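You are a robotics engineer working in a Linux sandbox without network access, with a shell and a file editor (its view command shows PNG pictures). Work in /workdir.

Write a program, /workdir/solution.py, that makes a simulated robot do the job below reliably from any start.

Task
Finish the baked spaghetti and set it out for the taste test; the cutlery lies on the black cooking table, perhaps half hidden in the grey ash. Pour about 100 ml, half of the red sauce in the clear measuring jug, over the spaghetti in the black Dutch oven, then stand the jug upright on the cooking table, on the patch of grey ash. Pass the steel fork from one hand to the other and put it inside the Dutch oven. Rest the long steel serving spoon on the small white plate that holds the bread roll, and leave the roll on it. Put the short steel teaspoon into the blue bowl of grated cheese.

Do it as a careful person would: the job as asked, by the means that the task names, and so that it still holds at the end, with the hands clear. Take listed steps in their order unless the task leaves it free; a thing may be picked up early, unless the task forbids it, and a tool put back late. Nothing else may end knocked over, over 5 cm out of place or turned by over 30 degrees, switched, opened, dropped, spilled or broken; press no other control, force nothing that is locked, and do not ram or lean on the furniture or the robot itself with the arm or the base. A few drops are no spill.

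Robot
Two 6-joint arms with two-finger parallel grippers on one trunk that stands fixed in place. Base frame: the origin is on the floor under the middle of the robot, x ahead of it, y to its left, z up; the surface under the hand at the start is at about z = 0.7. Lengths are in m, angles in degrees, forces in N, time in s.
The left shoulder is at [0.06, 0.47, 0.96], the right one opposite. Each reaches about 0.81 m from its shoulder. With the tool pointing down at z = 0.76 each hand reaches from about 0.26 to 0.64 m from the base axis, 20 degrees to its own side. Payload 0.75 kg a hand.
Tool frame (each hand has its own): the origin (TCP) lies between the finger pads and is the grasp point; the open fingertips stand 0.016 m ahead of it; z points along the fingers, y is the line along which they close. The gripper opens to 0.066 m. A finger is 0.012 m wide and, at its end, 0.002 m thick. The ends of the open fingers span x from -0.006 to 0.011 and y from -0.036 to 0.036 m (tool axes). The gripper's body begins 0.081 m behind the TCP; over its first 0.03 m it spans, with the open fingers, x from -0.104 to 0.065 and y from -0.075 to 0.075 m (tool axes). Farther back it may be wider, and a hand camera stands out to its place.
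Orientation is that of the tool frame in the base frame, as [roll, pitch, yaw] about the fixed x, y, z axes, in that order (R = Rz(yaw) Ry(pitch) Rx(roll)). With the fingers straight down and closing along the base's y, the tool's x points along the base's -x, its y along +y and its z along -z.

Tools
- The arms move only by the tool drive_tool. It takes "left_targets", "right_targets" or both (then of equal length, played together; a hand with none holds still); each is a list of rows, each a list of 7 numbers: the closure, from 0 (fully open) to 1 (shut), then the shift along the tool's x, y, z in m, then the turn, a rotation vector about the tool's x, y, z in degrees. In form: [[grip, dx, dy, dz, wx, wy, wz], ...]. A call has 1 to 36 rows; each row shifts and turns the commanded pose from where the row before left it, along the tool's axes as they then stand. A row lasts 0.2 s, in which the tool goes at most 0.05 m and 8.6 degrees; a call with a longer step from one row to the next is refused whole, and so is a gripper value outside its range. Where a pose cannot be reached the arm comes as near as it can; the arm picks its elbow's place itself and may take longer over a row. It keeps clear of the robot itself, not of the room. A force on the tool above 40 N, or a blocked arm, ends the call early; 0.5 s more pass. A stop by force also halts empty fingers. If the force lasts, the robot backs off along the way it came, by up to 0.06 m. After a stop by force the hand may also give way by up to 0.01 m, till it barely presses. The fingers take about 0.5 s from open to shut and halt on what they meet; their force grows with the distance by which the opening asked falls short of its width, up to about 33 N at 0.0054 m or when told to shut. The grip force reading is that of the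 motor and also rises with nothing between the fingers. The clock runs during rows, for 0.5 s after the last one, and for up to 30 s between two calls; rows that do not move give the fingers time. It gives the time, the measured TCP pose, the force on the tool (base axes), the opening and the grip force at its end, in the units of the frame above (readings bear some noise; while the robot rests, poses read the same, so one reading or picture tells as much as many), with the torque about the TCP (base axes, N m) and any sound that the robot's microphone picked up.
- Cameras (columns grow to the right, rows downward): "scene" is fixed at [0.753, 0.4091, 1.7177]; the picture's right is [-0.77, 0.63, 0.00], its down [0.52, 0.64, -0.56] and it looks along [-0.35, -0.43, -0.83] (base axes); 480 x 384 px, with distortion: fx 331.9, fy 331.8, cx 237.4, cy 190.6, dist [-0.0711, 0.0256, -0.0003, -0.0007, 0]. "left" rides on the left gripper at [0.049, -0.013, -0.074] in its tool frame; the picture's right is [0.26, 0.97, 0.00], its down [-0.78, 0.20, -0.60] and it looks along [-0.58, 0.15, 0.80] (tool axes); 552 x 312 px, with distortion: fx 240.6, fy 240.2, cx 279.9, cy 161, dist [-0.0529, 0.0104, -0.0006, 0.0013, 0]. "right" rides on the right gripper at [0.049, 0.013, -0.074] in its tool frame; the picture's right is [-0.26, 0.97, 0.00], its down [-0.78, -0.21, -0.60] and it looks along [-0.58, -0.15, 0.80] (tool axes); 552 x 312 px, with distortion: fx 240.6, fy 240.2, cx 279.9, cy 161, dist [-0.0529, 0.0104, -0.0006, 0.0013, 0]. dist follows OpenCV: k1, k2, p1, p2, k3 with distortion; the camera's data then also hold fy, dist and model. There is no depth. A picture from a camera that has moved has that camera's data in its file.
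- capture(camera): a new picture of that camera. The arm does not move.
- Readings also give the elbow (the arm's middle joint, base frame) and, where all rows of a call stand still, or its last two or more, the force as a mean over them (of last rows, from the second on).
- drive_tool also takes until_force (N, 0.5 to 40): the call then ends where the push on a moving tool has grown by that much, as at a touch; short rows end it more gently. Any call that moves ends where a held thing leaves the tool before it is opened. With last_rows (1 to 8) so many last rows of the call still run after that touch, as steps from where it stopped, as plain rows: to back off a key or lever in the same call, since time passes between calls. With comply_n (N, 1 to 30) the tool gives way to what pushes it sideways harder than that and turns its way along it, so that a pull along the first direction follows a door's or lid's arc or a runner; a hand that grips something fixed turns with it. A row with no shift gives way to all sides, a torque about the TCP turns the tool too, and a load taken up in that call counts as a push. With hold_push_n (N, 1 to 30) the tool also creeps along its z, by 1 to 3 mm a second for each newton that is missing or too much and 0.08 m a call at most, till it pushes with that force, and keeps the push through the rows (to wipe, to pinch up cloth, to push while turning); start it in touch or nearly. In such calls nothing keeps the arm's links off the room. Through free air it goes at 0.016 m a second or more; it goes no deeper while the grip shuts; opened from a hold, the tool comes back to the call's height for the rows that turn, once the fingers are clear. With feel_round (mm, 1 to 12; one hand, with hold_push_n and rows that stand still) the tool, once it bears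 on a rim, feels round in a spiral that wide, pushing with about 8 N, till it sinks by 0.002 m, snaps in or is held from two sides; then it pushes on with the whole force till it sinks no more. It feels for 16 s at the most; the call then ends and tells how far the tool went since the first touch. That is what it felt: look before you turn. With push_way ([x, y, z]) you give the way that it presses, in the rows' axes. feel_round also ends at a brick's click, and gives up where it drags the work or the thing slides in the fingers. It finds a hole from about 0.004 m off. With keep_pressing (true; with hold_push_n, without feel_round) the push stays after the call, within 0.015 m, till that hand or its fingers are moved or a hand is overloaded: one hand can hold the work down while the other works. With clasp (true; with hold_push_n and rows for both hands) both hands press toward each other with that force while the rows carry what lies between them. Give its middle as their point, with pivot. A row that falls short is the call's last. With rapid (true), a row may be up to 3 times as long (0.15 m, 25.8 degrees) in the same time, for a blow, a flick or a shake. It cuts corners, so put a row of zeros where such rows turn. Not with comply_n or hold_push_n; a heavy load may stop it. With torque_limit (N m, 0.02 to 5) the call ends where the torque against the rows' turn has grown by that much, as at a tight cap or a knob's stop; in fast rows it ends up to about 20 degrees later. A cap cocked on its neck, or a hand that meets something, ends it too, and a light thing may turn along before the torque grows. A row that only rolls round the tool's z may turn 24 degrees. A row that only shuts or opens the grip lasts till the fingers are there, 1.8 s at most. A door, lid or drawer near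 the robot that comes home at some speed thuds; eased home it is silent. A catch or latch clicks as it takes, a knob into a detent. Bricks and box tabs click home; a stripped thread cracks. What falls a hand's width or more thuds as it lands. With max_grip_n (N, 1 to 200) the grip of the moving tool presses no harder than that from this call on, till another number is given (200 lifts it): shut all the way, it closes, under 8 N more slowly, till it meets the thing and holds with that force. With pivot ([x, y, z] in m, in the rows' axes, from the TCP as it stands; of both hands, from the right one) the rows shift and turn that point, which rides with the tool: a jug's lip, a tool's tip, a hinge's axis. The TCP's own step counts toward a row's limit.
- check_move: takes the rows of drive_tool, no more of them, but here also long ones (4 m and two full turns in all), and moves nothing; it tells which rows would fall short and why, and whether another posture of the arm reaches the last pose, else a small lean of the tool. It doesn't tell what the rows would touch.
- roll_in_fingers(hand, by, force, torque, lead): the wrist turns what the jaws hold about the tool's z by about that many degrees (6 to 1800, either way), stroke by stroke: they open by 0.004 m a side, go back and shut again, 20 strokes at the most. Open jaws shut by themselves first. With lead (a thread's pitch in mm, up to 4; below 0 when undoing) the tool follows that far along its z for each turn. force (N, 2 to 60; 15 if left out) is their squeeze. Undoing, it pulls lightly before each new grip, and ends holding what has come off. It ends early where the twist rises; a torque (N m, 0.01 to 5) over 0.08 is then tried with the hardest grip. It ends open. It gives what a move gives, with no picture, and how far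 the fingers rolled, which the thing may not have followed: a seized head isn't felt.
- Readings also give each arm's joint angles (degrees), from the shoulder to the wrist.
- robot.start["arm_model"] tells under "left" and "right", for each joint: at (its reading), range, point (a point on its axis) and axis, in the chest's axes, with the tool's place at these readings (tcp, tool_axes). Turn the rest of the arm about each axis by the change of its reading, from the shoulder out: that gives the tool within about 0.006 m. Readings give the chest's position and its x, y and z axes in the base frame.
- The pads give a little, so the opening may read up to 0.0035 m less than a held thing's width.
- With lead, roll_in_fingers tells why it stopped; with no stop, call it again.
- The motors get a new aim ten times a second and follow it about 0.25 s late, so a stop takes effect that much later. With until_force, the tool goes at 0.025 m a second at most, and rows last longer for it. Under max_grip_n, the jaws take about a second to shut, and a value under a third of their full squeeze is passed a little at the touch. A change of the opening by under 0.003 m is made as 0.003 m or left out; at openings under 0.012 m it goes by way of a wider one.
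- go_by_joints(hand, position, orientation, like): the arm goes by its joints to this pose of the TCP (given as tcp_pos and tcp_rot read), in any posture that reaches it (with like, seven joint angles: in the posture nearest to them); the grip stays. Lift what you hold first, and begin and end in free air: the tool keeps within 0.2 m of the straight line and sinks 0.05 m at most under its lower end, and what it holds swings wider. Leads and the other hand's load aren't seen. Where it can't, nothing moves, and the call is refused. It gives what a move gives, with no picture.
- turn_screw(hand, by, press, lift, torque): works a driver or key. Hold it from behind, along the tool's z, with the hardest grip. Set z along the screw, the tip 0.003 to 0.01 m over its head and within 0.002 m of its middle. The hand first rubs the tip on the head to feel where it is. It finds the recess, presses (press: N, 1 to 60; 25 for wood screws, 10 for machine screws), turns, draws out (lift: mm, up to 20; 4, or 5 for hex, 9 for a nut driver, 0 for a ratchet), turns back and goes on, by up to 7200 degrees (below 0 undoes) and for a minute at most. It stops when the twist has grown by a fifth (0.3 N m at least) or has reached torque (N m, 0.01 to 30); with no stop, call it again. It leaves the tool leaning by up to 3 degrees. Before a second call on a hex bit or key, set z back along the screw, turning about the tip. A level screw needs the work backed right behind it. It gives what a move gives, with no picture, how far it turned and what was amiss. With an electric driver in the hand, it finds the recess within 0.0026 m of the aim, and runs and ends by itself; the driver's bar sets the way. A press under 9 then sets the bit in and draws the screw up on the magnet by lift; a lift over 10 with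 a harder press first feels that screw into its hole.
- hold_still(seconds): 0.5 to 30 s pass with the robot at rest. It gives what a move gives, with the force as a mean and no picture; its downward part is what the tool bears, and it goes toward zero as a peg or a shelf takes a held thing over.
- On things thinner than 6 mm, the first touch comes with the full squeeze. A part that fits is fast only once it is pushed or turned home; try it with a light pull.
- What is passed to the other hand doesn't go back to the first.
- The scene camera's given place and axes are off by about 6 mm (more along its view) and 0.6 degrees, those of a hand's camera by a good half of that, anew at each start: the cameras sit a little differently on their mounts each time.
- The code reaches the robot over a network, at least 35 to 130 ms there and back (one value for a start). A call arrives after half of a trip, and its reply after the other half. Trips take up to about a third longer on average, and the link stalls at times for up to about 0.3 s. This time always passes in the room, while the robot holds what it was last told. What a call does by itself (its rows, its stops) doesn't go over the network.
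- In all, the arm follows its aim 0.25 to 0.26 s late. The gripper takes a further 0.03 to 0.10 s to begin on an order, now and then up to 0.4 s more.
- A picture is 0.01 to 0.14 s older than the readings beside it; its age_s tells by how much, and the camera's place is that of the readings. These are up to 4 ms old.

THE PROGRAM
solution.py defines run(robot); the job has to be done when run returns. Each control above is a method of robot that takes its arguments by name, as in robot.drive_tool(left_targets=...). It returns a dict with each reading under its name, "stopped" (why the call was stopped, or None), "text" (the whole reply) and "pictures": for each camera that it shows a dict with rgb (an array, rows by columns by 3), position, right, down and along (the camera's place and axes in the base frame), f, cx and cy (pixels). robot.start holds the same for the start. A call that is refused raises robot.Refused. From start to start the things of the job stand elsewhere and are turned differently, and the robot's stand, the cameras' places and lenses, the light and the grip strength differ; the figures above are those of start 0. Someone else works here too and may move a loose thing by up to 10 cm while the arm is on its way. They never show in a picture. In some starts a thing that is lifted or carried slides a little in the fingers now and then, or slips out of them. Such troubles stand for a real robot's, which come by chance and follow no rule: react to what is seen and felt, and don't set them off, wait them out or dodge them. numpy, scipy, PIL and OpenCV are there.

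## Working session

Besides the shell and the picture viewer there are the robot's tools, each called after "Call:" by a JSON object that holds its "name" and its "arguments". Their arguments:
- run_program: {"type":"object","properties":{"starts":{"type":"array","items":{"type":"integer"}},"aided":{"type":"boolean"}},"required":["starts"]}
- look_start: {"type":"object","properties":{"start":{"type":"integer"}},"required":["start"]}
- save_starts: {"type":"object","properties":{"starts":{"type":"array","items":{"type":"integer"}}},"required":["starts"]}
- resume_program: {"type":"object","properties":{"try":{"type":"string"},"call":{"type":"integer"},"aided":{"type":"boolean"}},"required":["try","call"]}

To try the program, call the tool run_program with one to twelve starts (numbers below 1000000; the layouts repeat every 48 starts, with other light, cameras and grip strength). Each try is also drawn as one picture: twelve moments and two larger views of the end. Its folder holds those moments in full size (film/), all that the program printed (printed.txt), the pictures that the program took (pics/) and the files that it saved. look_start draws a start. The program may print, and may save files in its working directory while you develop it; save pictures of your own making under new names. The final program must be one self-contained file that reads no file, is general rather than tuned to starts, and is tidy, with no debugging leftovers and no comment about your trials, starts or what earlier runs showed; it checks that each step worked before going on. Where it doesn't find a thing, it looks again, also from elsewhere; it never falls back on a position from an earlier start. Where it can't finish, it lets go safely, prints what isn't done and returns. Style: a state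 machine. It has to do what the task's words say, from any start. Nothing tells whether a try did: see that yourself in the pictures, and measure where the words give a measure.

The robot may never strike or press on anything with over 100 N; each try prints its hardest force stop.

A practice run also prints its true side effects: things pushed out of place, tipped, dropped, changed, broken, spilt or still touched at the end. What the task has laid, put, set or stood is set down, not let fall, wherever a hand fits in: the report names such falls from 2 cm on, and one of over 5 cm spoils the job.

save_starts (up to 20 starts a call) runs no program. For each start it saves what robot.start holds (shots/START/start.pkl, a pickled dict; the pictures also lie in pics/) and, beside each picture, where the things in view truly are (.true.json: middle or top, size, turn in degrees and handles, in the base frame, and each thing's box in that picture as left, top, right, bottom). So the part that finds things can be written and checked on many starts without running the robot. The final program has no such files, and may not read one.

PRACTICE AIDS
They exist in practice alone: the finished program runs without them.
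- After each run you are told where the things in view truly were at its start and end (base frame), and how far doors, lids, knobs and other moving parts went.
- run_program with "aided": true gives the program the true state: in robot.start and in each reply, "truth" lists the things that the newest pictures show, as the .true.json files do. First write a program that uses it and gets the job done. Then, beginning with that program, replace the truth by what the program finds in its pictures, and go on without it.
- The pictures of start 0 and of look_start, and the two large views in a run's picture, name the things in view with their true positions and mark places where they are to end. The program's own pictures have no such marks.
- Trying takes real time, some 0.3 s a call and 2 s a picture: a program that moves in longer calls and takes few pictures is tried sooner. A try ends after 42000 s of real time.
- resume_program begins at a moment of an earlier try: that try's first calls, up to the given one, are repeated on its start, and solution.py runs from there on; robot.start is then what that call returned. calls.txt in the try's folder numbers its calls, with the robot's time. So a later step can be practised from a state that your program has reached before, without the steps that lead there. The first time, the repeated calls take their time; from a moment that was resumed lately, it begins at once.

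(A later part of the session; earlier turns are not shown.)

```bash
cd /workdir && cat src/ee_plans.py src/g_watch.py
```

```text
# ------------------------------------------------------------------ plans

Move = namedtuple("Move", "cost arm grip goal")


class Planner(Room):
    """Chooses where things are put, by which arm and with which grip."""

    HOVER = 0.008
    POURING_HEIGHT = 0.885
    SETTING_ASIDE = 3.0

    def putting_costs(self, arm, poses, grips, ignore):
        return self.difficulty(arm, raised(poses, self.HOVER), grips.release, ignore)

    def best_move(self, thing, arms, grips, goals, costs, ignore=()):
        """The cheapest way to bring a thing to one of the goals, or None."""
        best = Move(np.inf, None, None, None)
        for arm in arms:
            if thing.grip is None:
                poses, first = grips.poses, grips.costs + self.difficulty(arm, thing.pose @ grips.poses, grips.opening, (thing,))
            elif arm.held is thing:
                poses, first = thing.grip[None], np.zeros(1)
            else:
                continue
            total = (first[:, None] + costs).ravel()
            order = cheapest(total, 30000)
            order = order[arm.leeway(arm.joints(goals[order % len(goals)] @ poses[order // len(goals)])) > -6]
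            for part in np.array_split(order, len(order) // 300 + 1):
                if not len(part) or total[part[0]] > best.cost - 0.3:
                    break
                grip, goal = poses[part // len(goals)], goals[part % len(goals)]
                full = total[part] + self.putting_costs(arm, goal @ grip, grips, (thing, *ignore))
                if full.min() < best.cost:
                    best = Move(full.min(), arm, grip[full.argmin()], goal[full.argmin()])
        return best if best.arm else None

    def room_costs(self, thing, poses, ignore=()):
        """The cost of leaving a thing in each of the poses, for its nearness to other things."""
        points = carry(poses, thing.shape.rough)
        gap = self.gaps(self.obstacles((thing, *ignore)), points, 0.0).min(-1)
        for other in self.things.values():
            if other.standing and other.shape.radius and other not in (thing, *ignore):
                gap = np.minimum(gap, np.linalg.norm((points - other.centre)[..., :2], axis=-1).min(-1) - other.shape.radius + 0.01)
        return np.where(gap > 0.011, np.maximum(0.03 - gap, 0) / 0.01, np.inf)

    def places(self, thing, spots, ignore=()):
        """Poses in which a thing has room at the given spots of the table, their costs and their spots' numbers."""
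        spot, yaw = combinations(np.arange(len(spots)), np.arange(0, 360, 30 if thing.shape.radius else 15))
        poses = lying(spots[spot, 0], spots[spot, 1], yaw)
        foot = carry(inverse(self.table.pose) @ poses, thing.shape.rough[thing.shape.rough[:, 2] < 0.025])
        inside = np.minimum(foot[..., 0], -foot[..., 1]).min(-1) > (0.015 if thing.shape.radius else 0.004)
        costs = self.room_costs(thing, poses[inside], ignore)
        return tuple(values[np.isfinite(costs)] for values in (poses[inside], costs, spot[inside]))

    # cutlery

    def homes(self, thing):
        """The poses in which a piece of cutlery may be left at its place, and their costs."""
        name, rests = HOMES[thing.name]
        holder, roll = self.things[name], self.things["roll"]
        poses = holder.pose @ rests
        costs = self.room_costs(thing, poses, (holder, roll))
        if name == "plate":
            costs += np.maximum(0.015 - cKDTree(roll.points()).query(carry(poses, thing.shape.surface))[0].min(-1), 0) / 0.004
        return poses[np.isfinite(costs)], costs[np.isfinite(costs)]

    def endings(self, thing, arm, grips):
        """The costs of leaving a piece of cutlery by each grip (rows) in each of its poses at home (columns)."""
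        goals, costs = self.homes(thing)
        return grips.costs[:, None] + costs + self.putting_costs(arm, goals @ grips.poses[:, None], grips, (thing,))

    def useful_grips(self, thing, arm, grips):
        """The grips by which an arm can bring a piece of cutlery home."""
        return grips.priced(self.endings(thing, arm, grips).min(1, initial=np.inf))

    def takers(self, thing):
        """The arms that may pick up a piece of cutlery, each with its grips."""
        if thing.name == "fork":
            return {self.left: GRIPS["fork"]}
        return {arm: self.useful_grips(thing, arm, GRIPS[thing.name]) for arm in self.arms}

    def handover(self):
        """The move of the right hand that takes the fork from the left, or None. Its goal is the fork's pose then."""
        fork = self.left.held
        grips = self.useful_grips(fork, self.right, PASSING_GRIPS)
        giving, taking = hand_balls(GRIPS["fork"].release), hand_balls(grips.opening)
        gaps = np.array([(cdist(carry(grip, taking[:, :3]), carry(fork.grip, giving[:, :3])) - taking[:, 3:] - giving[:, 3]).min()
                         for grip in grips.poses])
        grips = grips.priced(np.where(gaps > 0.008, grips.costs + np.maximum(0.025 - gaps, 0) / 0.004, np.inf))

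        x, y, z, yaw, roll = combinations((0.32, 0.38, 0.44), (-0.06, 0.03, 0.12), np.arange(0.86, 1.08, 0.04),
                                          (-20, 0, 20, 160, 180, 200), (80, 95))
        poses = shift(x, y, z) @ turn("z", yaw) @ turn("x", -roll * np.sign(heading(yaw)[:, 0]))
        free = self.clearance(self.left, poses @ fork.grip, self.obstacles(), load=self.left.load) > 0.035
        poses, costs = poses[free], ((z - 0.86) / 0.06 + np.abs(y - 0.03) / 0.1 + np.abs(x - 0.38) / 0.1)[free]
        costs += self.difficulty(self.left, poses @ fork.grip, GRIPS["fork"].release, ())
        best, tree = None, self.obstacles()
        for grip, cost in zip(grips.poses, grips.costs):
            total = cost + costs + self.difficulty(self.right, poses @ grip, grips.opening, ())
            total[self.free_space(self.right, poses @ grip, tree, grips.opening) < 0.035] = np.inf
            if total.min(initial=np.inf) < (best.cost if best else np.inf):
                best = Move(total.min(), self.right, grip, poses[total.argmin()])
        return best

    # the jug

    def pouring_poses(self, direction, tilts):
        """Poses of the jug that keep its lip over the middle of the oven, and all of it above the rim."""
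        poses = turn("z", direction + 180) @ turn("y", -np.asarray(tilts, float)) @ shift(-Gauge.SPOUT)
        lowest = carry(poses, SHAPES["jug"].rough)[..., 2].min(-1)
        return shift(*self.things["oven"].centre[:2], self.POURING_HEIGHT - lowest) @ poses

    def pouring_direction(self, grip):
        """The cost and the bearing of the best direction to pour in with a grip."""
        arm, jug = self.right, self.things["jug"]
        tree, load = self.obstacles((jug,)), carry(inverse(grip), jug.shape.rough)
        best = (np.inf, None)
        for direction in range(0, 360, 10):
            path = self.pouring_poses(direction, np.arange(0, 93, 4)) @ grip
            q = arm.joints(arm.as_read(path))
            if arm.leeway(q).min() > 1 and np.abs(np.diff(q, axis=0)).max() < 18:
                gap = self.clearance(arm, path, tree, POURING_GRIPS.release, load).min()
                cost = np.maximum(15 - arm.leeway(q).min(), 0) / 4 + np.maximum(0.03 - gap, 0) / 0.004 + np.abs(q[-1] - q[0]).sum() / 200
                best = min(best, (cost, direction)) if gap > 0.018 else best
        return best

    def pouring_grips(self):
        return POURING_GRIPS.priced(POURING_GRIPS.costs + [self.pouring_direction(grip)[0] for grip in POURING_GRIPS.poses])

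    def hindered(self, thing, pose, arm, grip, jugs):
        """Whether the jug, standing in each of the poses `jugs`, would be in the way of a piece of cutlery
        or of the hand that grips it."""
        centres, radii = arm.balls(withdrawn(pose @ grip, np.array([0, 0.04, 0.075])), GRIPS[thing.name].opening)
        piece = carry(pose, thing.shape.rough)
        balls = np.vstack([centres.reshape(-1, 3), piece]) - TABLE_Z * UP
        radii = np.r_[np.tile(radii, 3), np.zeros(len(piece))] + 0.012
        low = balls[:, 2] - radii < SHAPES["jug"].height
        body = cdist(jugs[:, :2, 3], balls[low, :2]) < radii[low] + np.interp(balls[low, 2], (0, 0.11, 0.145), (0.049, 0.058, 0.072))
        handle = cdist(jugs[:, :2, 3] + 0.093 * jugs[:, :2, 0], balls[low, :2]) < radii[low] + 0.014
        return (body | handle).any(1)

    def home_barred(self, thing, jugs):
        """Whether the jug, standing in each of the poses, would bar all ways of leaving a piece of cutlery at home."""
        barred, grips, (goals, _) = np.ones(len(jugs), bool), GRIPS[thing.name], self.homes(thing)
        for arm in self.arms:
            for k in cheapest(self.endings(thing, arm, grips).ravel(), 300):
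                if barred.any():
                    barred[barred] = self.hindered(thing, goals[k % len(goals)], arm, grips.poses[k // len(goals)], jugs[barred])
        return barred

    def tolls(self, thing, takers, poses, jugs):
        """The cost of picking a piece of cutlery up from each of the poses (rows),
        with the jug standing in each of the poses `jugs` (columns)."""
        result = np.full((len(poses), len(jugs)), np.inf)
        for arm, grips in takers.items():
            for k in cheapest(grips.costs, 20):
                costs = grips.costs[k] + self.difficulty(arm, poses @ grips.poses[k], grips.opening, (thing, self.things["jug"]))
                for row, pose, cost in zip(result, poses, costs):
                    better = np.flatnonzero(row > cost + 1)
                    if len(better):
                        row[better[~self.hindered(thing, pose, arm, grips.poses[k], jugs[better])]] = cost
        return result

    def moves_aside(self, thing):
        """Moves of a piece of cutlery to free places: the cheapest ones and a sample of the rest."""
        goals, costs = self.free_places(thing)
        order = np.argsort(costs)
        order = np.r_[order[:80], order[80::len(order) // 120 + 1]]
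        grips, moves = GRIPS[thing.name], {}
        for arm in self.arms:
            picking = grips.costs + self.difficulty(arm, thing.pose @ grips.poses, grips.opening, (thing,))
            for k in cheapest(picking, 16):
                rows = [row for row in order if row not in moves or moves[row].cost > picking[k] + costs[row] + 1]
                totals = picking[k] + costs[rows] + self.putting_costs(arm, goals[rows] @ grips.poses[k], grips, (thing,))
                for row, total in zip(rows, totals):
                    if total < (moves[row].cost if row in moves else np.inf):
                        moves[row] = Move(total, arm, grips.poses[k], goals[row])
        return list(moves.values())

    def way_to_ash(self, spots, cover):
        """The next thing to move, and its move, so that the jug comes to stand on the ash where it leaves
        all cutlery within reach: the jug itself or a piece that has to be set aside."""
        jug = self.things["jug"]
        pieces = [self.things[name] for name in CUTLERY if not self.things[name].done]
        poses, costs, spot = self.places(jug, spots, pieces)
        with jug.supposed_at(None):
            takers = [self.takers(piece) for piece in pieces]
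            barred = sum(self.home_barred(piece, poses) for piece in pieces if piece.name != "fork")
        costs = np.where(barred, np.inf, costs + (1 - cover[spot]) / 0.035)
        tolls = [self.tolls(piece, grips, piece.pose[None], poses) for piece, grips in zip(pieces, takers)]
        best = self.best_move(jug, self.arms, GRIPS["jug"], poses, costs + sum(toll[0] for toll in tolls), pieces)
        if best and best.cost < sum(toll.min() for toll in tolls) + self.SETTING_ASIDE + 2:
            return jug, best
        asides = [self.moves_aside(piece) for piece in pieces]
        for k, moves in enumerate(asides):
            after = self.tolls(pieces[k], takers[k], np.array([move.goal for move in moves]).reshape(-1, 4, 4), poses)
            tolls[k] = np.vstack([tolls[k], after + np.array([move.cost + self.SETTING_ASIDE for move in moves])[:, None]])
        best = self.best_move(jug, self.arms, GRIPS["jug"], poses, costs + sum(toll.min(0) for toll in tolls), pieces)
        for piece, moves, toll in zip(pieces, asides, tolls) if best else ():
            choice = toll[:, np.argmin(sum(apart(poses, best.goal)))].argmin()
            if choice:
                return piece, moves[choice - 1]
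        return jug, best

    # places in between

    def best_pick(self, thing, takers):
        """The cheapest way for one of the takers to pick a thing up, or None."""
        moves = [Move(cost, arm, grip, None) for arm, grips in takers.items() for grip, cost in
                 zip(grips.poses, grips.costs + self.difficulty(arm, thing.pose @ grips.poses, grips.opening, (thing,)))]
        return min((move for move in moves if np.isfinite(move.cost)), key=lambda move: move.cost, default=None)

    def free_places(self, thing):
        """Poses in which a thing can be put down for a while, and their costs."""
        corner, step = self.table.centre[:2], 0.04 if thing.name == "teaspoon" else 0.022
        spots = level_grid((corner[0] + 0.03, -0.16), corner + (TABLE_DEPTH - 0.03, -0.025), step, TABLE_Z).reshape(-1, 3)
        poses, costs, _ = self.places(thing, spots)
        distance, angle = apart(poses, thing.pose)
        return poses, costs + distance / 0.2 + angle / 180

    def stopovers(self, thing, takers):
        """Free places from which one of the takers can pick a thing up, and their costs."""
        poses, costs = self.free_places(thing)
        picking = np.full(len(poses), np.inf)
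        for arm, grips in takers.items():
            for k in np.argsort(grips.costs, kind="stable")[::len(grips.costs) // 12 + 1]:
                open_to = picking > grips.costs[k] + 0.5
                cost = grips.costs[k] + self.difficulty(arm, poses[open_to] @ grips.poses[k], grips.opening, (thing,))
                picking[open_to] = np.minimum(picking[open_to], cost)
        return poses, costs + picking


# ------------------------------------------------------------------ looking

class Lookout:
    """Moves the arms about, takes pictures and keeps the room's record up to date."""

    NEAR_CORNER, FAR_CORNER = (0.21, -0.58), (0.68, 0.46)

    def __init__(self, robot):
        self.robot = robot
        self.left, self.right = self.arms = [Arm(robot, name) for name in ("left", "right")]
        self.room = Planner(self.arms)
        self.things = self.room.things
        self.map = TableMap(self.arms)
        self.views = []
        self.scene_error = np.zeros(6)
        self.ash = None

    def go(self, arm, goal):
        path = self.room.route(arm, goal)
        if path is None:
            raise Setback(f"the {arm.name} arm has no free way")
        arm.follow(path, 0.6 if arm.held else 1.0)

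    def park(self, arm):
        """Takes an arm out of the way, high over its own side."""
        rest = shift(0.28, arm.shoulder[1], 1.12) @ turn("y", 180)
        if arm.held:
            rest = rest @ turn("z", np.clip(arm.joints(arm.read)[5], -120, 120))
        if apart(arm.pose, rest)[0] > 0.04:
            self.go(arm, rest)

    def snap(self, arm):
        """Takes a picture with a hand's camera and finds from where it was taken."""
        view = View(self.robot.capture(camera=arm.name)["pictures"][arm.name], arm)
        view = view.without([cloud for hand in self.arms if hand.held
                             for cloud in hulls(hand.held, hand.pose @ inverse(hand.held.grip))])
        self.map.add(view)
        return view

    def overview(self):
        view = View(self.robot.capture(camera="scene")["pictures"]["scene"])
        view.place(self.scene_error)
        return view

    def look(self, arm, points, distance, slants, earlier=()):
        """Takes a picture of the points from a direction in which the earlier views have not seen them."""
        self.park(self.room.other(arm))
        for farther in (0, 0.08, 0.16):
            for pose in self.room.outlooks(arm, points, distance + farther, slants, earlier)[:12]:
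                path = self.room.route(arm, pose)
                if path is not None:
                    arm.follow(path, 0.6 if arm.held else 1.0)
                    return self.snap(arm)
        raise Setback(f"the {arm.name} hand finds no place to look from")

    def seeing_arms(self):
        return [arm for arm in self.arms if arm.held is not self.things["jug"]]

    def look_at(self, shape, pose, earlier=(), arm=None):
        """Takes a close picture of a thing."""
        arm = arm or min(self.seeing_arms(), key=lambda arm: np.linalg.norm(arm.shoulder - pose[:3, 3] + (0, 0.05, 0)))
        points = carry(pose, shape.outline)
        distance = 0.1 + 1.1 * np.linalg.norm(points - points.mean(0), axis=1).max()
        return self.look(arm, points[::len(points) // 24 + 1], max(distance, 0.2), (0, 15, 30, 45), earlier)

    def survey(self):
        """Looks over the table and finds the things on it."""
        self.room.floor = self.room.OVER_ALL
        earlier, self.views = self.views[-8:], []
        for arm, low, high, level, count in ((self.left, (0.24, 0.02), (0.66, 0.44), 0.705, 6),
                                             (self.right, (0.24, -0.14), (0.62, 0.16), 0.74, 3),
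                                             (self.right, (0.26, -0.52), (0.62, -0.16), 0.83, 2)):
            points = level_grid(low, high, 0.04, level).reshape(-1, 3)
            for k in range(count * (arm in self.seeing_arms())):
                self.views.append(self.look(arm, points, 0.36 if k < 3 else 0.3, (0, 12, 24, 36), self.views + earlier))
        if not self.room.table.standing:
            self.calibrate()
            self.find(self.room.table)
        wanted = [thing for thing in self.things.values() if thing.grip is None and not (thing.done and thing.name in CUTLERY)]
        for thing in wanted:
            thing.pose = None
        for thing in wanted:
            self.find(thing)
            if thing.name == "jug":
                self.room.floor = self.room.OVER_TABLE
        self.room.floor = self.room.OVER_TABLE
        if self.ash is None:
            self.ash = ash_spots(self.cleared(self.views), self.room.table.pose)
            self.park(self.right)
            oven = self.things["oven"]
            self.scene_error[:3] = oven.centre - refine([self.overview()], oven.shape, oven.pose, 0.03)[:3, 3]

    def calibrate(self):
        """Finds where each hand's camera truly sits, by where it sees the open fingers."""
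        for arm in self.arms:
            own = [view for view in self.views if view.arm is arm]
            arm.remount(finger_offset(own))
            for view in own:
                view.place(difference(view.tool, view.pose @ inverse(arm.mount)))
        self.map.adjust()

    def cleared(self, views, thing=None):
        """The views with only the bare table and the given thing left in them."""
        clouds = [cloud for other in self.things.values() if other.standing and other is not thing for cloud in hulls(other, other.pose)]
        return [view.without(clouds, self.room.table.pose) for view in views]

    def search(self, thing):
        """A thing's most likely pose, and whether the pictures leave no doubt of it."""
        shape, views, distinct = thing.shape, self.views, True
        if thing.name == "table":
            pose = find_by_colour(views, shape, (0.17, 0.30), (0.36, 0.52))
        elif thing.name == "oven":
            views = views if self.right in self.seeing_arms() else [self.overview()] * 2
            pose = find_by_colour(views, shape, self.NEAR_CORNER, self.FAR_CORNER)
        elif thing.name in CUTLERY:
            views, corner = self.cleared(views, thing), self.room.table.centre
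            stack = EdgeStack(views, (corner[0], -0.16), (corner[0] + TABLE_DEPTH, corner[1]))
            pose, distinct = find_by_edges(views, shape, stack)
        else:
            oven = self.things["oven"]
            views = [view.without(hulls(oven, oven.pose)) for view in views]
            pose = find_by_colour(views, shape, self.NEAR_CORNER, self.FAR_CORNER)
            if thing.name == "jug":
                pose, distinct = find_handle(views, shape, pose)
        strength, sight = evidence(views, shape, pose)
        return pose, strength * (sight > 1.2), distinct

    def find(self, thing):
        """Finds a thing in the pictures, and looks more closely as long as they leave a doubt."""
        for looks in range(5):
            pose, strength, distinct = self.search(thing)
            if strength > 0.7 - 0.08 * looks and (distinct or looks > 2):
                thing.pose, thing.strength = pose, min(strength, 1.0)
                return
            self.views.append(self.look_at(thing.shape, pose, self.views))
        raise Surprise(f"the {thing.name} was not found")

    def confirm(self, thing, views, reach=0.008):
        """Sharpens a thing's pose with fresh pictures. The last of them must not show that it has gone."""
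        if thing.name in CUTLERY and not thing.done:
            views = self.cleared(views, thing)
        pose = refine(views, thing.shape, thing.pose, reach)
        strength, sight = evidence(views[-1:], thing.shape, pose)
        if sight > 0.2 and strength < 0.35 * thing.strength:
            raise Surprise(f"the {thing.name} is not where it was")
        thing.pose = pose
```

```bash
cd /workdir && cat src/f_finding.py src/h_sauce.py
```

```text
# ------------------------------------------------------------------ finding things

BLURS = (0.6, 1.2, 2.4)


def edge_support(view, shape, poses, blur):
    """For each pose and outline point, how well the picture's edges run along the outline."""
    points = carry(poses, shape.outline)
    here = view.project(points)
    onward = view.project(carry(poses, shape.outline + 0.002 * shape.tangents))
    return (pick(view.edges(blur), here) * doubled(onward - here)).sum(-1)


def colour_support(view, shape, poses):
    return sum(weight * view.sample(view.colour(colour), carry(poses, points)).mean(-1)
               for colour, points, weight in shape.patches)


def in_sight(view, shape, pose):
    """The share of a thing's outline that lies in the open part of a picture."""
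    return view.sample(view.open_view, carry(pose, shape.outline)).mean()


def support(views, shape, poses, step=0.0):
    """How well the pictures bear out each of the poses, which lie `step` apart."""
    total = np.zeros(poses.shape[:-2])
    for view in views:
        pixels = step * view.K[0, 0] / np.linalg.norm(view.eye - poses.reshape(-1, 4, 4)[0, :3, 3])
        blur = BLURS[np.searchsorted((1.3, 2.6), pixels)]
        total += edge_support(view, shape, poses, blur).mean(-1) + 0.15 * colour_support(view, shape, poses)
    return total


def refine(views, shape, pose, reach=0.008):
    """The best pose within about `reach` of the given one, in the plane on which the thing rests."""
    views = [view for view in views if in_sight(view, shape, pose) > 0.15]
    step = reach / 2
    while step > 0.0002:
        span = np.arange(-2, 3) * step
        x, y, yaw = combinations(span, span, np.degrees(span / shape.lever) if shape.lever else [0])
        poses = pose @ shift(x, y, 0) @ turn("z", yaw)
        pose = poses[np.argmax(support(views, shape, poses, step) - 1e-3 * np.hypot(x, y))]
        step /= 2.2
    return pose


def refine_freely(views, shape, pose, about, spread):
    """The best pose near the given one in space. `spread` tells by how much the thing may well have
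    shifted (m) along the axes of the frame `about` and turned (degrees) round them."""
    spread = np.r_[spread[:3], np.radians(spread[3:])]
    chance, best, size = np.random.default_rng(0), np.zeros((1, 6)), 1.0
    for count in (2400, 800, 600, 400, 400, 400):
        changes = np.vstack([best, best[np.arange(count) % len(best)] + size * chance.standard_normal((count, 6))])
        poses = about @ nudged(np.eye(4), changes * spread) @ inverse(about) @ pose
        scores = support(views, shape, poses, 0.4 * size * spread[:3].max()) - 0.004 * len(views) * (changes ** 2).sum(1)
        best, size = changes[np.argsort(-scores)[:count // 60]], size * 0.5
    return poses[scores.argmax()]


def finger_offset(views):
    """By how much the open fingers seem to be off their place, in the pictures of one hand's camera."""
    view = copy.copy(views[0])
    view.fields = {blur: np.mean([edge_field(other.rgb, np.float32(1), blur) for other in views], 0) for blur in BLURS}
    seen = refine_freely([view], SHAPES["fingers"], view.true_tool, view.true_tool, (0.005, 0.005, 0.006, 0, 0, 0))
    return (inverse(view.true_tool) @ seen)[:3, 3]


def evidence(views, shape, pose, least_sight=0.3):
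    """The mean support of a pose in the pictures that show it, as a share of what is usual,
    and how many whole sightings these pictures make."""
    sight = sum(in_sight(view, shape, pose) for view in views)
    return float(support(views, shape, pose[None])[0] / max(sight, least_sight) / shape.usual), sight


def peaks(scores, poses, count, spacing):
    """The best poses that lie apart from each other."""
    scores, found = scores.copy(), []
    for _ in range(count):
        found.append(poses[np.argmax(scores)])
        scores[np.linalg.norm(poses[:, :2, 3] - found[-1][:2, 3], axis=1) < spacing] = -np.inf
    return found


def find_by_colour(views, shape, low, high):
    """The pose of a thing whose origin lies between the given corners."""
    poses = shift(level_grid(low, high, 0.008, TABLE_Z).reshape(-1, 3))
    sight = sum(view.sample(view.open_view, carry(poses, shape.outline[::8])).mean(-1) for view in views)
    scores = sum(colour_support(view, shape, poses) for view in views) / (sight + 1)
    found = [refine(views, shape, pose, 0.012) for pose in peaks(scores, poses, 3, 0.03)]
    return max(found, key=lambda pose: evidence(views, shape, pose, 1.0)[0])


def find_handle(views, shape, pose):
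    """The jug's pose with its handle, and whether it clearly beats other turns of the jug."""
    yaws = np.arange(0, 360, 3.0)
    poses = pose @ turn("z", yaws)
    scores = support(views, shape, poses, 0.002)
    best = np.argmax(scores)
    others = scores[np.abs(wrap(yaws - yaws[best])) > 25]
    return refine(views, shape, poses[best], 0.003), scores[best] - others.max() > 3 * others.std()


class EdgeStack:
    """The edges of several pictures, laid on levels just above the table and averaged."""

    STEP = 0.0015
    LEVELS = np.array([0.003, 0.008, 0.013, 0.018])

    def __init__(self, views, low, high):
        self.grid = level_grid(low, high, self.STEP, TABLE_Z)
        self.fields = []
        for level in self.LEVELS:
            total, sight = 0, 0
            for view in views:
                points = self.grid + level * UP
                pixels = view.project(points)
                steep = np.clip(2 * unit(view.eye - points)[..., 2] - 0.7, 0, 1).astype(np.float32)
                total = total + edge_field(pick(view.rgb, pixels), steep * pick(view.uncluttered, pixels), 0.8)
                sight = sight + steep * pick(view.open_view, pixels)
            self.fields.append(total / (sight + 0.7)[..., None])

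    def candidates(self, shape, count):
        """The poses in which a shape's outline gathers the most edges."""
        pad = int(np.abs(shape.outline).max() / self.STEP) + 6
        fields = [np.pad(np.clip(field, -0.8, 0.8).transpose(2, 0, 1), ((0, 0), (pad, pad), (pad, pad))) for field in self.fields]
        rows, columns = self.grid.shape[:2]
        levels = np.abs(shape.outline[:, 2:] - self.LEVELS).argmin(1)
        poses, scores = [], []
        for yaw in np.arange(0, 360, 0.0035 * 57.3 / shape.lever):
            spin = turn("z", yaw)
            cells = np.round(carry(spin, shape.outline)[:, :2] / self.STEP).astype(int) + pad
            wanted = doubled(carry(spin, shape.tangents)[:, 1::-1])
            total = np.zeros((rows, columns), np.float32)
            for (i, j), level, (c, s) in list(zip(cells, levels, wanted))[::2]:
                for part, weight in zip(fields[level], (c, s)):
                    cv2.scaleAdd(part[i:i + rows, j:j + columns], weight, total, total)
            tops = np.flatnonzero(total == cv2.dilate(total, np.ones((15, 15))))
            tops = tops[np.argsort(-total.flat[tops])[:4]]
            poses += [shift(self.grid.reshape(-1, 3)[k]) @ spin for k in tops]
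            scores += list(total.flat[tops])
        poses, scores, found = np.array(poses), np.array(scores), []
        for _ in range(count):
            found.append(poses[np.argmax(scores)])
            distance, angle = apart(poses, found[-1])
            scores[(distance < 0.015) & (angle < 20)] = -np.inf
        return np.array(found)


def find_by_edges(views, shape, stack):
    """The pose of a piece of cutlery, and whether it clearly beats all others."""
    poses = np.array([refine(views, shape, pose, 0.003) for pose in stack.candidates(shape, 5)])
    strengths = np.array([evidence(views, shape, pose, 1.0)[0] for pose in poses])
    best = poses[strengths.argmax()]
    distance, angle = apart(poses, best)
    return best, strengths.max() > 1.25 * strengths[(distance > 0.012) | (angle > 8)].max(initial=0)


def hulls(thing, pose):
    """Clouds of points whose convex hulls together cover what is opaque of a thing."""
    points = carry(pose, thing.shape.surface)
    x, _, z = thing.shape.surface.T
    if thing.name == "jug":
        return [points[(z < 0.045) & (x < 0.06)]]
    if thing.name in CUTLERY:
        return [points[x < 0.3 * thing.shape.lever], points[x > 0.25 * thing.shape.lever]]
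    return [points]


def ash_spots(views, table):
    """Spots on the ash, and the share of the jug's foot that would stand on ash at each."""
    step = 0.005
    grid = level_grid(table[:2, 3] + (0, -0.45), table[:2, 3] + (TABLE_DEPTH, 0), step, TABLE_Z)
    sights = [view.sample(view.uncluttered, grid) for view in views]
    seen = sum(sights) > 0.9
    light = sum(view.sample(view.rgb, grid)[..., 0] * sight for view, sight in zip(views, sights)) / np.maximum(sum(sights), 0.9)
    threshold, _ = cv2.threshold(light[seen].astype(np.uint8), 0, 1, cv2.THRESH_OTSU)
    foot = cv2.getStructuringElement(cv2.MORPH_ELLIPSE, (int(2 * JUG_FOOT / step),) * 2).astype(float)
    ash, known = (ndimage.convolve(layer.astype(float), foot, mode="constant") for layer in (seen & (light > threshold), seen))
    cover = (ash / np.maximum(known, 0.5 * foot.sum()))[::3, ::3]
    return grid[::3, ::3][cover > 0.5], cover[cover > 0.5]



# ------------------------------------------------------------------ measuring the sauce

class Gauge:
    """Measures the sauce in the held jug by fitting its outline in the pictures of the hand's camera.

    The unknowns are the shift and the turn of the jug in the hand, and the volume (ml).
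    """

    SPOUT, WEIR = np.array([-0.0715, 0.0, 0.145]), np.array([-0.063, 0.0, 0.145])
    HEIGHTS = np.linspace(SAUCE_BOTTOM, 0.145, 141)
    SPREAD = np.r_[0.003, 0.0025, 0.003, np.radians([1.0, 2.0, 1.0]), 200.0]
    POINT_WEIGHT = 0.35

    def __init__(self, grip, volume):
        self.in_hand = inverse(grip) @ shift(0, 0, 0.1)
        self.state = np.r_[np.zeros(6), volume]

    @property
    def volume(self):
        return self.state[-1]

    @property
    def grip(self):
        return inverse(self.jug_in_hand(self.state))

    def jug_in_hand(self, state):
        return nudged(self.in_hand, state[:6]) @ shift(0, 0, -0.1)

    @classmethod
    def volume_under(cls, up, level):
        """The volume inside the jug below a plane, which is given in the jug's frame."""
        radii = sauce_radius(cls.HEIGHTS)
        chord = np.clip((level - up[2] * cls.HEIGHTS) / (max(np.hypot(up[0], up[1]), 0.02) * radii), -1, 1)
        areas = radii ** 2 * (np.arccos(-chord) + chord * np.sqrt(1 - chord ** 2))
        return (areas[1:] + areas[:-1]).sum() / 2 * (cls.HEIGHTS[1] - cls.HEIGHTS[0]) * 1e6

    @classmethod
    def tilt_for(cls, volume):
        """The tilt at which the jug keeps just this volume."""
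        def kept(tilt):
            up = turn("y", tilt)[:3, 2]
            return cls.volume_under(up, up @ cls.WEIR)
        return optimize.brentq(lambda tilt: kept(tilt) - np.clip(volume, 5, 900), 0, 89)

    def body(self, up, volume):
        """Points on the edges of the sauce, in the jug's frame."""
        level = optimize.brentq(lambda level: self.volume_under(up, level) - np.clip(volume, 5, 900), -0.1, 0.2)
        depth, radius = level - up[2] * SAUCE_BOTTOM, sauce_radius(SAUCE_BOTTOM)
        wet = np.degrees(np.arccos(np.clip(-depth / max(np.hypot(up[0], up[1]) * radius, 1e-6), -1, 1)))
        outward = heading(bearing(-up) + np.linspace(-wet, wet, 61))
        foot, wall = radius * outward + SAUCE_BOTTOM * UP, UP + SAUCE_FLARE * outward
        rise = np.clip((level - foot @ up) / np.maximum(wall @ up, 1e-3), 0, self.HEIGHTS[-1])
        return np.vstack([foot, foot + rise[:, None] * wall])

    def outline(self, view, state):
        """The corners of the sauce's outline as slopes of the camera's rays, and the sides' outward normals."""
        jug = view.true_tool @ self.jug_in_hand(state)
        points = view.local(carry(jug, self.body(jug[2, :3], state[-1])))
        slopes = points[:, :2] / points[:, 2:]
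        corners = slopes[cv2.convexHull(slopes.astype(np.float32), returnPoints=False)[:, 0]]
        return corners, unit(np.roll(corners, -1, 0) - corners) @ [[0, -1], [1, 0]]

    def border(self, view, state, reach):
        """Where the red ends in the picture, sought within `reach` pixels across the expected outline."""
        corners, _ = self.outline(view, state)
        points, tangents = resampled(np.vstack([corners, corners[:1]]), 4 / view.K[0, 0])
        offsets = np.arange(-reach - 2, reach + 2.1, 0.5) / view.K[0, 0]
        lines = points[:, None] + offsets[:, None] * (tangents @ [[0, -1], [1, 0]])[:, None]
        pixels = view.to_pixels(np.dstack([lines, np.ones(lines.shape[:2])]))
        red = pick(cv2.GaussianBlur(view.rgb.astype(np.float32) @ np.float32([1, -2, 1]), (0, 0), 0.8), pixels)
        clear = pick(view.open_view, pixels) > 0.99
        drop = (red[:, :-6] - red[:, 6:]) * (clear[:, :-6] & clear[:, 6:])
        best = drop.argmax(1)
        weight = np.maximum(drop - 0.6 * drop.max(1, keepdims=True), 0) * (np.abs(np.arange(drop.shape[1]) - best[:, None]) < 6)
        found = (weight[..., None] * lines[:, 3:-3]).sum(1) / (weight.sum(1)[:, None] + 1e-9)
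        sure = (drop.max(1) > 0.2 * np.percentile(red[:, :4], 75)) & (clear.mean(1) > 0.8)
        return found[sure]

    def fit(self, views, trust=1.0):
        """Updates the unknowns from pictures of one and the same volume. The higher the trust, the less
        the jug is taken to have moved in the hand. Returns the length of outline (pixels) that fits in each."""
        before = self.state

        def misses(state, borders):
            parts = []
            for view, border in zip(views, borders):
                corners, normals = self.outline(view, state)
                parts.append((border @ normals.T - (corners * normals).sum(1)).max(1) * view.K[0, 0])
            return parts

        def residuals(state, borders, scale):
            miss = np.concatenate(misses(state, borders))
            softened = np.sign(miss) * scale * np.sqrt(np.log1p((miss / scale) ** 2))
            return np.r_[self.POINT_WEIGHT * softened, (state - before) / self.SPREAD * np.r_[[trust] * 6, 1]]

        for reach in (20, 12, 6, 3):
            borders = [self.border(view, self.state, reach) for view in views]
            self.state = optimize.least_squares(residuals, self.state, args=(borders, reach / 3), x_scale=self.SPREAD, max_nfev=15).x
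        return [4 * int((np.abs(miss) < 1).sum()) for miss in misses(self.state, borders)]
```

```bash
cd /workdir && cat src/i_handling.py src/ii_pouring.py src/j_job.py; cat dev/dbg.py dev/rl.py dev/rec.py dev/build.sh dev/lib.py dev/mont.py
```

```text
# ------------------------------------------------------------------ handling

class Hands(Lookout):
    """Picks things up, passes them on and sets them down."""

    APPROACH = 0.075

    def __init__(self, robot):
        super().__init__(robot)
        self.sauce = 2 * PORTION

    def take(self, thing, move, grips):
        """Picks a thing up from the table; the hand checks on its way in that the thing is still there."""
        arm, views = move.arm, []
        self.park(self.room.other(arm))
        arm.set_opening(grips.opening)
        self.go(arm, withdrawn(thing.pose @ move.grip, self.APPROACH))
        for distance in (self.APPROACH, 0.03, 0.0):
            arm.settle(withdrawn(thing.pose @ move.grip, distance))
            views.append(self.snap(arm))
            self.confirm(thing, views[-2:], 0.01 if len(views) == 1 else 0.004)
            arm.settle(withdrawn(thing.pose @ move.grip, distance), 0.002)
        self.grasp(arm, thing, move.grip, grips)
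        arm.follow(line(arm.pose, raised(arm.pose, 0.03)), 0.25, free=False)
        self.check_hold(arm)

    def grasp(self, arm, thing, grip, grips):
        """Shuts the fingers on a thing, which comes to lie midway between them."""
        offset = (inverse(thing.pose @ grip) @ arm.pose)[:3, 3]
        arm.set_opening(0.0)
        arm.wait(0.5)
        if not grips.widths[0] <= arm.opening <= grips.widths[1]:
            arm.set_opening(grips.opening)
            raise Setback(f"the {arm.name} hand did not get hold of the {thing.name}")
        arm.held, arm.grips, thing.grip = thing, grips, grip @ shift(offset * [1, 0, 1])

    def check_hold(self, arm):
        """Checks by the fingers' opening that a thing is still between them."""
        thing = arm.held
        if arm.opening < arm.grips.widths[0]:
            arm.held = thing.grip = thing.pose = None
            raise Surprise(f"the {thing.name} has slipped out of the {arm.name} hand")

    def inspect(self, arm):
        """Takes a picture, and checks in it how the hand holds its piece of cutlery."""
        self.check_hold(arm)
        return self.snap(arm)

    def put(self, move, holder=None):
        """Sets the held thing down; `holder` is what it is set on, if that is not the table."""
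        arm, thing, goal = move.arm, move.arm.held, move.goal
        self.go(arm, raised(goal @ thing.grip, 0.06))
        view = self.inspect(arm)
        if holder:
            rest = inverse(holder.pose) @ goal
            self.confirm(holder, [view])
            goal = holder.pose @ rest
        arm.settle(raised(goal @ thing.grip, 0.015))
        self.check_hold(arm)
        arm.follow(line(arm.pose, raised(goal @ thing.grip, -0.003 * (thing.name == "jug"))), 0.12, free=False)
        thing.pose = goal
        self.let_go(arm)

    def let_go(self, arm):
        arm.set_opening(arm.opening + RELEASE)
        arm.wait(0.5)
        arm.held.grip = arm.held = None
        self.back_off(arm)

    def back_off(self, arm):
        """Draws an empty hand back along its fingers, as far as the arm reaches."""
        path = line(arm.pose, withdrawn(arm.pose, self.APPROACH))
        path = path[np.cumprod(arm.reach(path) > -2) > 0]
        if len(path) > 1:
            arm.follow(path, 0.35, free=False)

    def carry_out(self, thing, move, holder=None):
        """Makes a planned move of a thing."""
        if move is None:
            raise Setback(f"there is no way to move the {thing.name}")
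        if move.arm.held is not thing:
            self.take(thing, move, GRIPS[thing.name])
        self.put(move, holder)

    def bring_within_reach(self, thing, takers):
        """Puts a thing down where one of the takers can pick it up."""
        goals, costs = self.room.stopovers(thing, takers)
        self.carry_out(thing, self.room.best_move(thing, self.arms, GRIPS[thing.name], goals, costs))

    def pass_fork(self):
        """The right hand takes the fork from the left."""
        giver, taker, fork, views = self.left, self.right, self.left.held, []
        move = self.room.handover()
        if move is None:
            raise Setback("there is no room to pass the fork")
        self.go(giver, move.goal @ fork.grip)
        giver.settle(move.goal @ fork.grip, 0.004)
        self.inspect(giver)
        fork.pose = expected = giver.pose @ inverse(fork.grip)
        taker.set_opening(PASSING_GRIPS.opening)
        self.go(taker, withdrawn(fork.pose @ move.grip, self.APPROACH))
        for distance in (self.APPROACH, 0.045, 0.02):
            taker.settle(withdrawn(fork.pose @ move.grip, distance), 0.003)
            views.append(self.snap(taker).whole())
            fork.pose = refine_freely(views, fork.shape, expected, giver.pose, (0.007, 0.006, 0.006, 2, 6, 2))
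        taker.settle(fork.pose @ move.grip, 0.002)
        self.snap(taker)
        self.check_hold(giver)
        self.grasp(taker, fork, move.grip, PASSING_GRIPS)
        giver.held = None
        giver.set_opening(GRIPS["fork"].opening)
        self.back_off(giver)
        self.check_hold(taker)
        self.park(giver)


class Pouring:
    """One visit of the jug to the oven. The jug is tipped to the tilt at which it keeps the wanted volume,
    and back to lesser tilts, at which the sauce is measured."""

    MEASURING_TILTS = (34, 50)

    def __init__(self, hands):
        self.hands, self.arm, self.jug = hands, hands.right, hands.things["jug"]
        self.direction = hands.room.pouring_direction(self.jug.grip)[1]
        if self.direction is None:
            raise Setback("the jug cannot be tipped over the oven")
        self.gauge = Gauge(self.jug.grip, hands.sauce)
        self.tilt, self.lead = 0.0, 0.0

    def path(self, tilts):
        return self.hands.room.pouring_poses(self.direction, tilts) @ self.jug.grip

    def tip(self, tilt, pace):
        self.arm.follow(self.path(np.linspace(self.tilt, tilt, int(abs(tilt - self.tilt)) + 2)), pace)
        self.tilt = tilt
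        self.hands.check_hold(self.arm)

    def measure(self):
        views = []
        for tilt in sorted(self.MEASURING_TILTS, key=lambda tilt: abs(tilt - self.tilt)):
            self.tip(tilt, 0.3)
            self.arm.wait(1.0)
            views.append(self.hands.snap(self.arm))
        if min(self.gauge.fit(views)) < 120:
            raise Setback("the sauce in the jug cannot be measured")
        self.jug.grip, self.jug.shape, self.hands.sauce = self.gauge.grip, jug_shape(self.gauge.volume), self.gauge.volume

    def pour_down_to(self, volume):
        tilt = Gauge.tilt_for(volume) + self.lead
        self.tip(Gauge.tilt_for(self.gauge.volume) + self.lead - 6, 0.25)
        self.tip(tilt, 0.06)
        self.arm.wait(5.0)
        self.measure()
        self.lead = np.clip(tilt - Gauge.tilt_for(self.gauge.volume), -5, 5)


# ------------------------------------------------------------------ the job

class State(enum.Enum):
    """Each state's value is the name of the job's method that does its work and returns the next state."""

    SURVEY = "survey"
    TAKE_JUG = "take_jug"
    POUR = "pour"
    STAND_JUG = "stand_jug"
    TAKE_FORK = "take_fork"
    PASS_FORK = "pass_fork"
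    LAY_FORK = "lay_fork"
    LAY_SPOON = "lay_spoon"
    LAY_TEASPOON = "lay_teaspoon"
    REVIEW = "review"
    RECOVER = "recover"
    GIVE_UP = "give_up"
    END = None


class Job:
    MOST_VISITS = 9
    SAUCE_TOLERANCE = 8.0

    def __init__(self, robot):
        self.hands = Hands(robot)
        self.room, self.things, (self.left, self.right) = self.hands.room, self.hands.things, self.hands.arms
        self.jug, self.fork = self.things["jug"], self.things["fork"]
        self.keep = None
        self.poured = False
        self.setback = None

    def run(self):
        for arm in self.hands.arms:
            arm.take_command()
        state, visits = State.SURVEY, Counter()
        while state is not State.END:
            visits[state] += 1
            if visits[state] > self.MOST_VISITS:
                state = State.GIVE_UP
            try:
                state = getattr(self, state.value)()
            except (Setback, self.hands.robot.Refused) as setback:
                print(f"{state.name}: {setback}")
                self.setback, state = setback, State.END if state is State.GIVE_UP else State.RECOVER
        undone = ["pouring the sauce"] * (not self.poured)
        undone += [f"placing the {name}" for name in ("jug", "fork", "serving spoon", "teaspoon") if not self.things[name].done]
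        print("Not done: " + ", ".join(undone) if undone else "The job is done.")

    def next_step(self):
        """The first step that is still open."""
        if not self.poured:
            return State.POUR if self.right.held is self.jug and self.right.grips.widths == POURING_GRIPS.widths else State.TAKE_JUG
        if not self.jug.done:
            return State.STAND_JUG
        if not self.fork.done:
            return State.LAY_FORK if self.right.held is self.fork else State.PASS_FORK if self.left.held is self.fork else State.TAKE_FORK
        if not self.things["serving spoon"].done:
            return State.LAY_SPOON
        return State.REVIEW if self.things["teaspoon"].done else State.LAY_TEASPOON

    def survey(self):
        self.hands.survey()
        return self.next_step()

    def take_jug(self):
        takers = {self.right: self.room.pouring_grips()}
        move = self.room.best_pick(self.jug, takers) if self.jug.standing else None
        if move is None:
            self.hands.bring_within_reach(self.jug, takers)
            return State.TAKE_JUG
        self.hands.take(self.jug, move, takers[self.right])
        return State.POUR

    def pour(self):
        pouring = Pouring(self.hands)
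        self.hands.go(self.right, pouring.path([0])[0])
        try:
            pouring.measure()
            if self.keep is None:
                self.keep = self.hands.sauce - (PORTION + self.hands.sauce / 2) / 2
            for short in (6, 0, 0, 0, 0):
                if self.hands.sauce > self.keep + self.SAUCE_TOLERANCE:
                    pouring.pour_down_to(self.keep + short)
        finally:
            pouring.tip(0, 0.4)
        self.poured = self.hands.sauce <= self.keep + self.SAUCE_TOLERANCE
        return self.next_step()

    def stand_jug(self):
        if self.right.held is self.jug:
            self.hands.bring_within_reach(self.jug, {self.left: GRIPS["jug"]})
            self.hands.park(self.right)
            return State.STAND_JUG
        thing, move = self.room.way_to_ash(*self.hands.ash)
        self.hands.carry_out(thing, move)
        self.jug.done = thing is self.jug
        return self.next_step()

    def take_fork(self):
        takers = self.room.takers(self.fork)
        move = self.room.best_pick(self.fork, takers)
        if move is None:
            self.hands.bring_within_reach(self.fork, takers)
            return State.TAKE_FORK
        self.hands.take(self.fork, move, takers[self.left])
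        return State.PASS_FORK

    def pass_fork(self):
        self.hands.pass_fork()
        return State.LAY_FORK

    def lay(self, thing, grips):
        move = self.room.best_move(thing, self.hands.arms, grips, *self.room.homes(thing))
        if move is None:
            self.hands.bring_within_reach(thing, self.room.takers(thing))
        else:
            self.hands.carry_out(thing, move, self.things[HOMES[thing.name][0]])
            thing.done = True
            views = []
            for _ in range(2):
                views.append(self.hands.look_at(thing.shape, thing.pose, views, move.arm))
        return self.next_step()

    def lay_fork(self):
        return self.lay(self.fork, PASSING_GRIPS)

    def lay_spoon(self):
        return self.lay(self.things["serving spoon"], GRIPS["serving spoon"])

    def lay_teaspoon(self):
        return self.lay(self.things["teaspoon"], GRIPS["teaspoon"])

    def review(self):
        for arm in self.hands.arms:
            self.hands.park(arm)
        return State.END

    def recover(self):
        for arm in self.hands.arms:
            if arm.held:
                self.hands.check_hold(arm)
        for arm in self.hands.arms:
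            if not arm.held and arm.pose[2, 3] < 1.0:
                self.hands.back_off(arm)
        holding = any(arm.held for arm in self.hands.arms)
        return self.next_step() if holding and not isinstance(self.setback, Surprise) else State.SURVEY

    def give_up(self):
        for arm in self.hands.arms:
            if arm.held:
                self.hands.carry_out(arm.held, self.room.best_move(arm.held, [arm], arm.grips, *self.room.free_places(arm.held)))
            self.hands.park(arm)
        return State.END


def run(robot):
    Job(robot).run()
import time,traceback
def run(robot):
    robot=Rec(robot);job=Job(robot);W=job.hands;robot.marks=[];t0=time.time()
    def mark(tag):
        robot.log.append(('mark',{},dict(tag=tag,things={k:(None if t.pose is None else t.pose.copy(),None if t.grip is None else t.grip.copy(),t.done) for k,t in W.things.items()},
            held=[a.held and a.held.name for a in W.arms],pose=[a.pose for a in W.arms],mount=[a.mount for a in W.arms],w=[a.error_weights for a in W.arms],table=W.room.table.pose,ash=W.ash,sauce=W.sauce)))
    def hook(o,n):
        f=getattr(o,n)
        def g(*a,**k):
            mark('>'+n)
            r=f(*a,**k);mark('<'+n);return r
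        setattr(o,n,g)
    for s in State:
        if s.value: hook(job,s.value)
    for n in ('take','put','grasp','let_go','inspect'): hook(W,n)
    snap=W.snap
    def snap2(arm):
        v=snap(arm);robot.log[-1][2]['placed']=(v.error.copy(),v.located,arm.mount.copy(),arm.mask_margin,arm.held and (arm.held.name,arm.held.grip.copy()));return v
    W.snap=snap2
    try: job.run()
    except Exception: print(traceback.format_exc()[-900:])
    finally:
        print(' '.join(''.join(w[:2] for w in r['tag'][1:].split('_')) for n,a,r in robot.log if n=='mark' and r['tag'][0]=='>' and r['tag'][1:] in [s.value for s in State]),f'left {W.sauce:.0f} keep {job.keep or 0:.0f}')
        robot.save()
from lib import *
class Run:
    """a logged run of dev/dbg.py"""
    def __init__(s,run):
        s.log=load_log(run);s.rb=FakeRobot(s.log[0][2]);s.marks=[(k,r['tag']) for k,(n,a,r) in enumerate(s.log) if n=='mark']
    def find(s,tag,n=0): return [k for k,t in s.marks if t==tag][n]
    def arms(s,k):
        arms=[Arm(s.rb,n) for n in('left','right')]
        m=[r for n,a,r in s.log[:k+1] if n=='mark'][-1];rd=[r for n,a,r in s.log[:k+1] if 'left_tcp_pos' in r][-1]
        for a,mo,w in zip(arms,m['mount'],m['w']): a.note(rd);a.mount=mo;a.error_weights=w;a.mask_margin=7
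        return arms,m
    def room(s,k):
        arms,m=s.arms(k);P=Planner(arms);P.floor=P.OVER_TABLE;P.table.pose=m['table']
        for n,(p,g,d) in m['things'].items(): t=P.things[n];t.pose,t.grip,t.done=p,g,d
        for a,h in zip(arms,m['held']):
            if h: a.held=P.things[h];a.grips=GRIPS[h]
        P.ash=m['ash'];return P
    def view(s,k):
        n,a,r=s.log[k];cam=a['camera']
        if cam=='scene': v=View(r['pictures'][cam])
        else:
            arm=Arm(s.rb,cam);arm.note([r for n,a,r in s.log[:k+1] if 'left_tcp_pos' in r][-1]);e,loc,arm.mount,arm.mask_margin,held=r['placed']
            v=View(r['pictures'][cam],arm);v.place(e);v.located=loc;v.held=held
        v.k=k;v.name=cam;v.truth={t['name']:t for t in r.get('truth') or []};return v
    def snaps(s,a=0,b=None): return [k for k in range(a,b or len(s.log)) if s.log[k][0]=='capture']
    def views(s,a=0,b=None): return [s.view(k) for k in s.snaps(a,b)]
    def show(s,a,b,names=()):
        for k in range(a,min(b,len(s.log))):
            n,arg,r=s.log[k]
            if n=='mark': print(k,r['tag']);continue
            t=' '.join(f"{t['name'][:7]}{np.round(np.array(t['centre'])*1e3).astype(int)}t{t.get('tilt')}y{t.get('yaw')}" for t in r.get('truth') or [] if t['name'] in names)
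            if n=='capture': print(k,'cap',arg['camera'][0],int(r.get('placed',(0,0))[1]),t);continue
            h='left' if 'left_targets' in arg or arg.get('hand')=='left' else 'right'
            print(k,n[:4],h[0],len(arg.get(h+'_targets',[])),np.round(np.array(r[h+'_tcp_pos'])*1e3).astype(int),np.round(r[h+'_force']).astype(int),r[h+'_gripper_width'],r['stopped'] or '',r['text'].split('sound')[1][:60] if 'sound' in r['text'] else '')
import pickle,time
class Rec:
    def __init__(s,robot):
        s.r=robot;s.start=robot.start;s.Refused=robot.Refused;s.log=[('start',{},s.cl(robot.start))]
    def cl(s,r): return {k:(v if k!='pictures' else {c:dict(p) for c,p in v.items()}) for k,v in r.items()}
    def __getattr__(s,n):
        def f(**k):
            r=getattr(s.r,n)(**k); s.log.append((n,k,s.cl(r))); return r
        return f
    def save(s): pickle.dump(s.log,open('log.pkl','wb'))
np.set_printoptions(precision=1,suppress=True,linewidth=220)
#!/bin/bash
cd /workdir
cat src/head.py $(LC_ALL=C ls src/[a-y]*_*.py) "$@" > solution.py
python3 -m py_compile solution.py && wc -l solution.py
import sys,pickle,json,time,glob,os; sys.path.insert(0,'/workdir/dev')
for f in ['/workdir/src/head.py']+sorted(glob.glob('/workdir/src/[a-y]*_*.py')): exec(compile(open(f).read(),f,'exec'))
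from mont import mont
np.set_printoptions(precision=1,suppress=True,linewidth=220)
class FakeRobot:
    def __init__(s,start): s.start=start
def load_log(run):
    run=(glob.glob(f'/workdir/runs/{run}')+glob.glob(f'/workdir/runs/{run}*'))[0]
    return pickle.load(open(f'{run}/log.pkl','rb'))
def load_views(run,locate=True):
    log=load_log(run);rb=FakeRobot(log[0][2])
    arms={n:Arm(rb,n) for n in('left','right')};V=[];M=TableMap(list(arms.values()))
    for k,(n,a,r) in enumerate(log):
        if 'left_tcp_pos' in r:
            for x in arms.values():x.note(r)
        for c,p in r.get('pictures',{}).items():
            if k==0 and c!='scene': continue
            v=View(p,arms.get(c));v.name=c;v.k=k;v.truth=r.get('truth')
            if locate and v.arm: M.add(v)
            V.append(v)
    return log,arms,V,M
def truth(log):
    T={}
    for n,a,r in log[::-1]:
        for t in r.get('truth') or []: T[t['name']]=t
    return T
def draw(im,v,P,col,k=1,closed=False,n=8):
    P=np.asarray(P,float)
    if closed:P=np.vstack([P,P[:1]])
    Q=np.vstack([np.linspace(a,b,n) for a,b in zip(P[:-1],P[1:])])
    Q=Q[v.local(Q)[:,2]>0.02]
    if len(Q)>1: cv2.polylines(im,[np.round(((v.project(Q)+0.5)*k-0.5)*16).astype(np.int32)],False,col,1,cv2.LINE_AA,4)
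def dots(im,v,P,col,k=1):
    P=np.asarray(P,float).reshape(-1,3);P=P[v.local(P)[:,2]>0.02]
    for u in (v.project(P)+.5)*k-.5:
        if 0<=u[0]<im.shape[1]-1 and 0<=u[1]<im.shape[0]-1: im[int(round(u[1])),int(round(u[0]))]=col
def bgr(v,k=1): return cv2.resize(v.rgb[...,::-1],None,fx=k,fy=k,interpolation=cv2.INTER_CUBIC)
def crop(im,v,P,k,size):
    u=((v.project(np.array([P]))[0]+.5)*k).astype(int);h=size//2
    p=cv2.copyMakeBorder(im,size,size,size,size,0);u=np.clip(u,-h,[im.shape[1]+h,im.shape[0]+h])+size
    return p[u[1]-h:u[1]+h,u[0]-h:u[0]+h].copy()
def cached(n):
    D=pickle.load(open(f'/workdir/dev/c_{n}.pkl','rb'));rb=FakeRobot(D['start']);arms={k:Arm(rb,k) for k in('left','right')};V=[]
    for k in arms: arms[k].error_weights=D['w'][k]
    for p,name,read,opening,err,loc in D['views']:
        a=arms.get(name)
        if a: a.read=read;a.opening=opening
        v=View(p,a);v.name=name;v.place(err);v.located=loc;V.append(v)
    return V,D['truth'],arms
SETS=[0,3,8,12,13,15,17,18,19,23,28,31,33,39,45,47]
import sys,cv2,numpy as np,os
def mont(ims,cols,out,scale=1.0,labels=None):
    H=max(i.shape[0] for i in ims);W=max(i.shape[1] for i in ims)
    rows=(len(ims)+cols-1)//cols
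    M=np.zeros((int(H*scale)*rows,int(W*scale)*cols,3),np.uint8)
    for k,im in enumerate(ims):
        if im.ndim==2: im=cv2.cvtColor(im,cv2.COLOR_GRAY2BGR)
        im=cv2.resize(im,(int(im.shape[1]*scale),int(im.shape[0]*scale)),interpolation=cv2.INTER_CUBIC if scale>=1 else cv2.INTER_AREA)
        if labels: cv2.putText(im,str(labels[k]),(3,14),0,0.5,(0,255,255),1)
        r,c=divmod(k,cols); y,x=r*int(H*scale),c*int(W*scale)
        M[y:y+im.shape[0],x:x+im.shape[1]]=im
    cv2.imwrite(out,M)
if __name__=='__main__':
    cols=int(sys.argv[1]);sc=float(sys.argv[2]);fs=sys.argv[3:]
    mont([cv2.imread(f) for f in fs],cols,'/workdir/dev/v.png',sc,[os.path.basename(f)[:-4] for f in fs])
```

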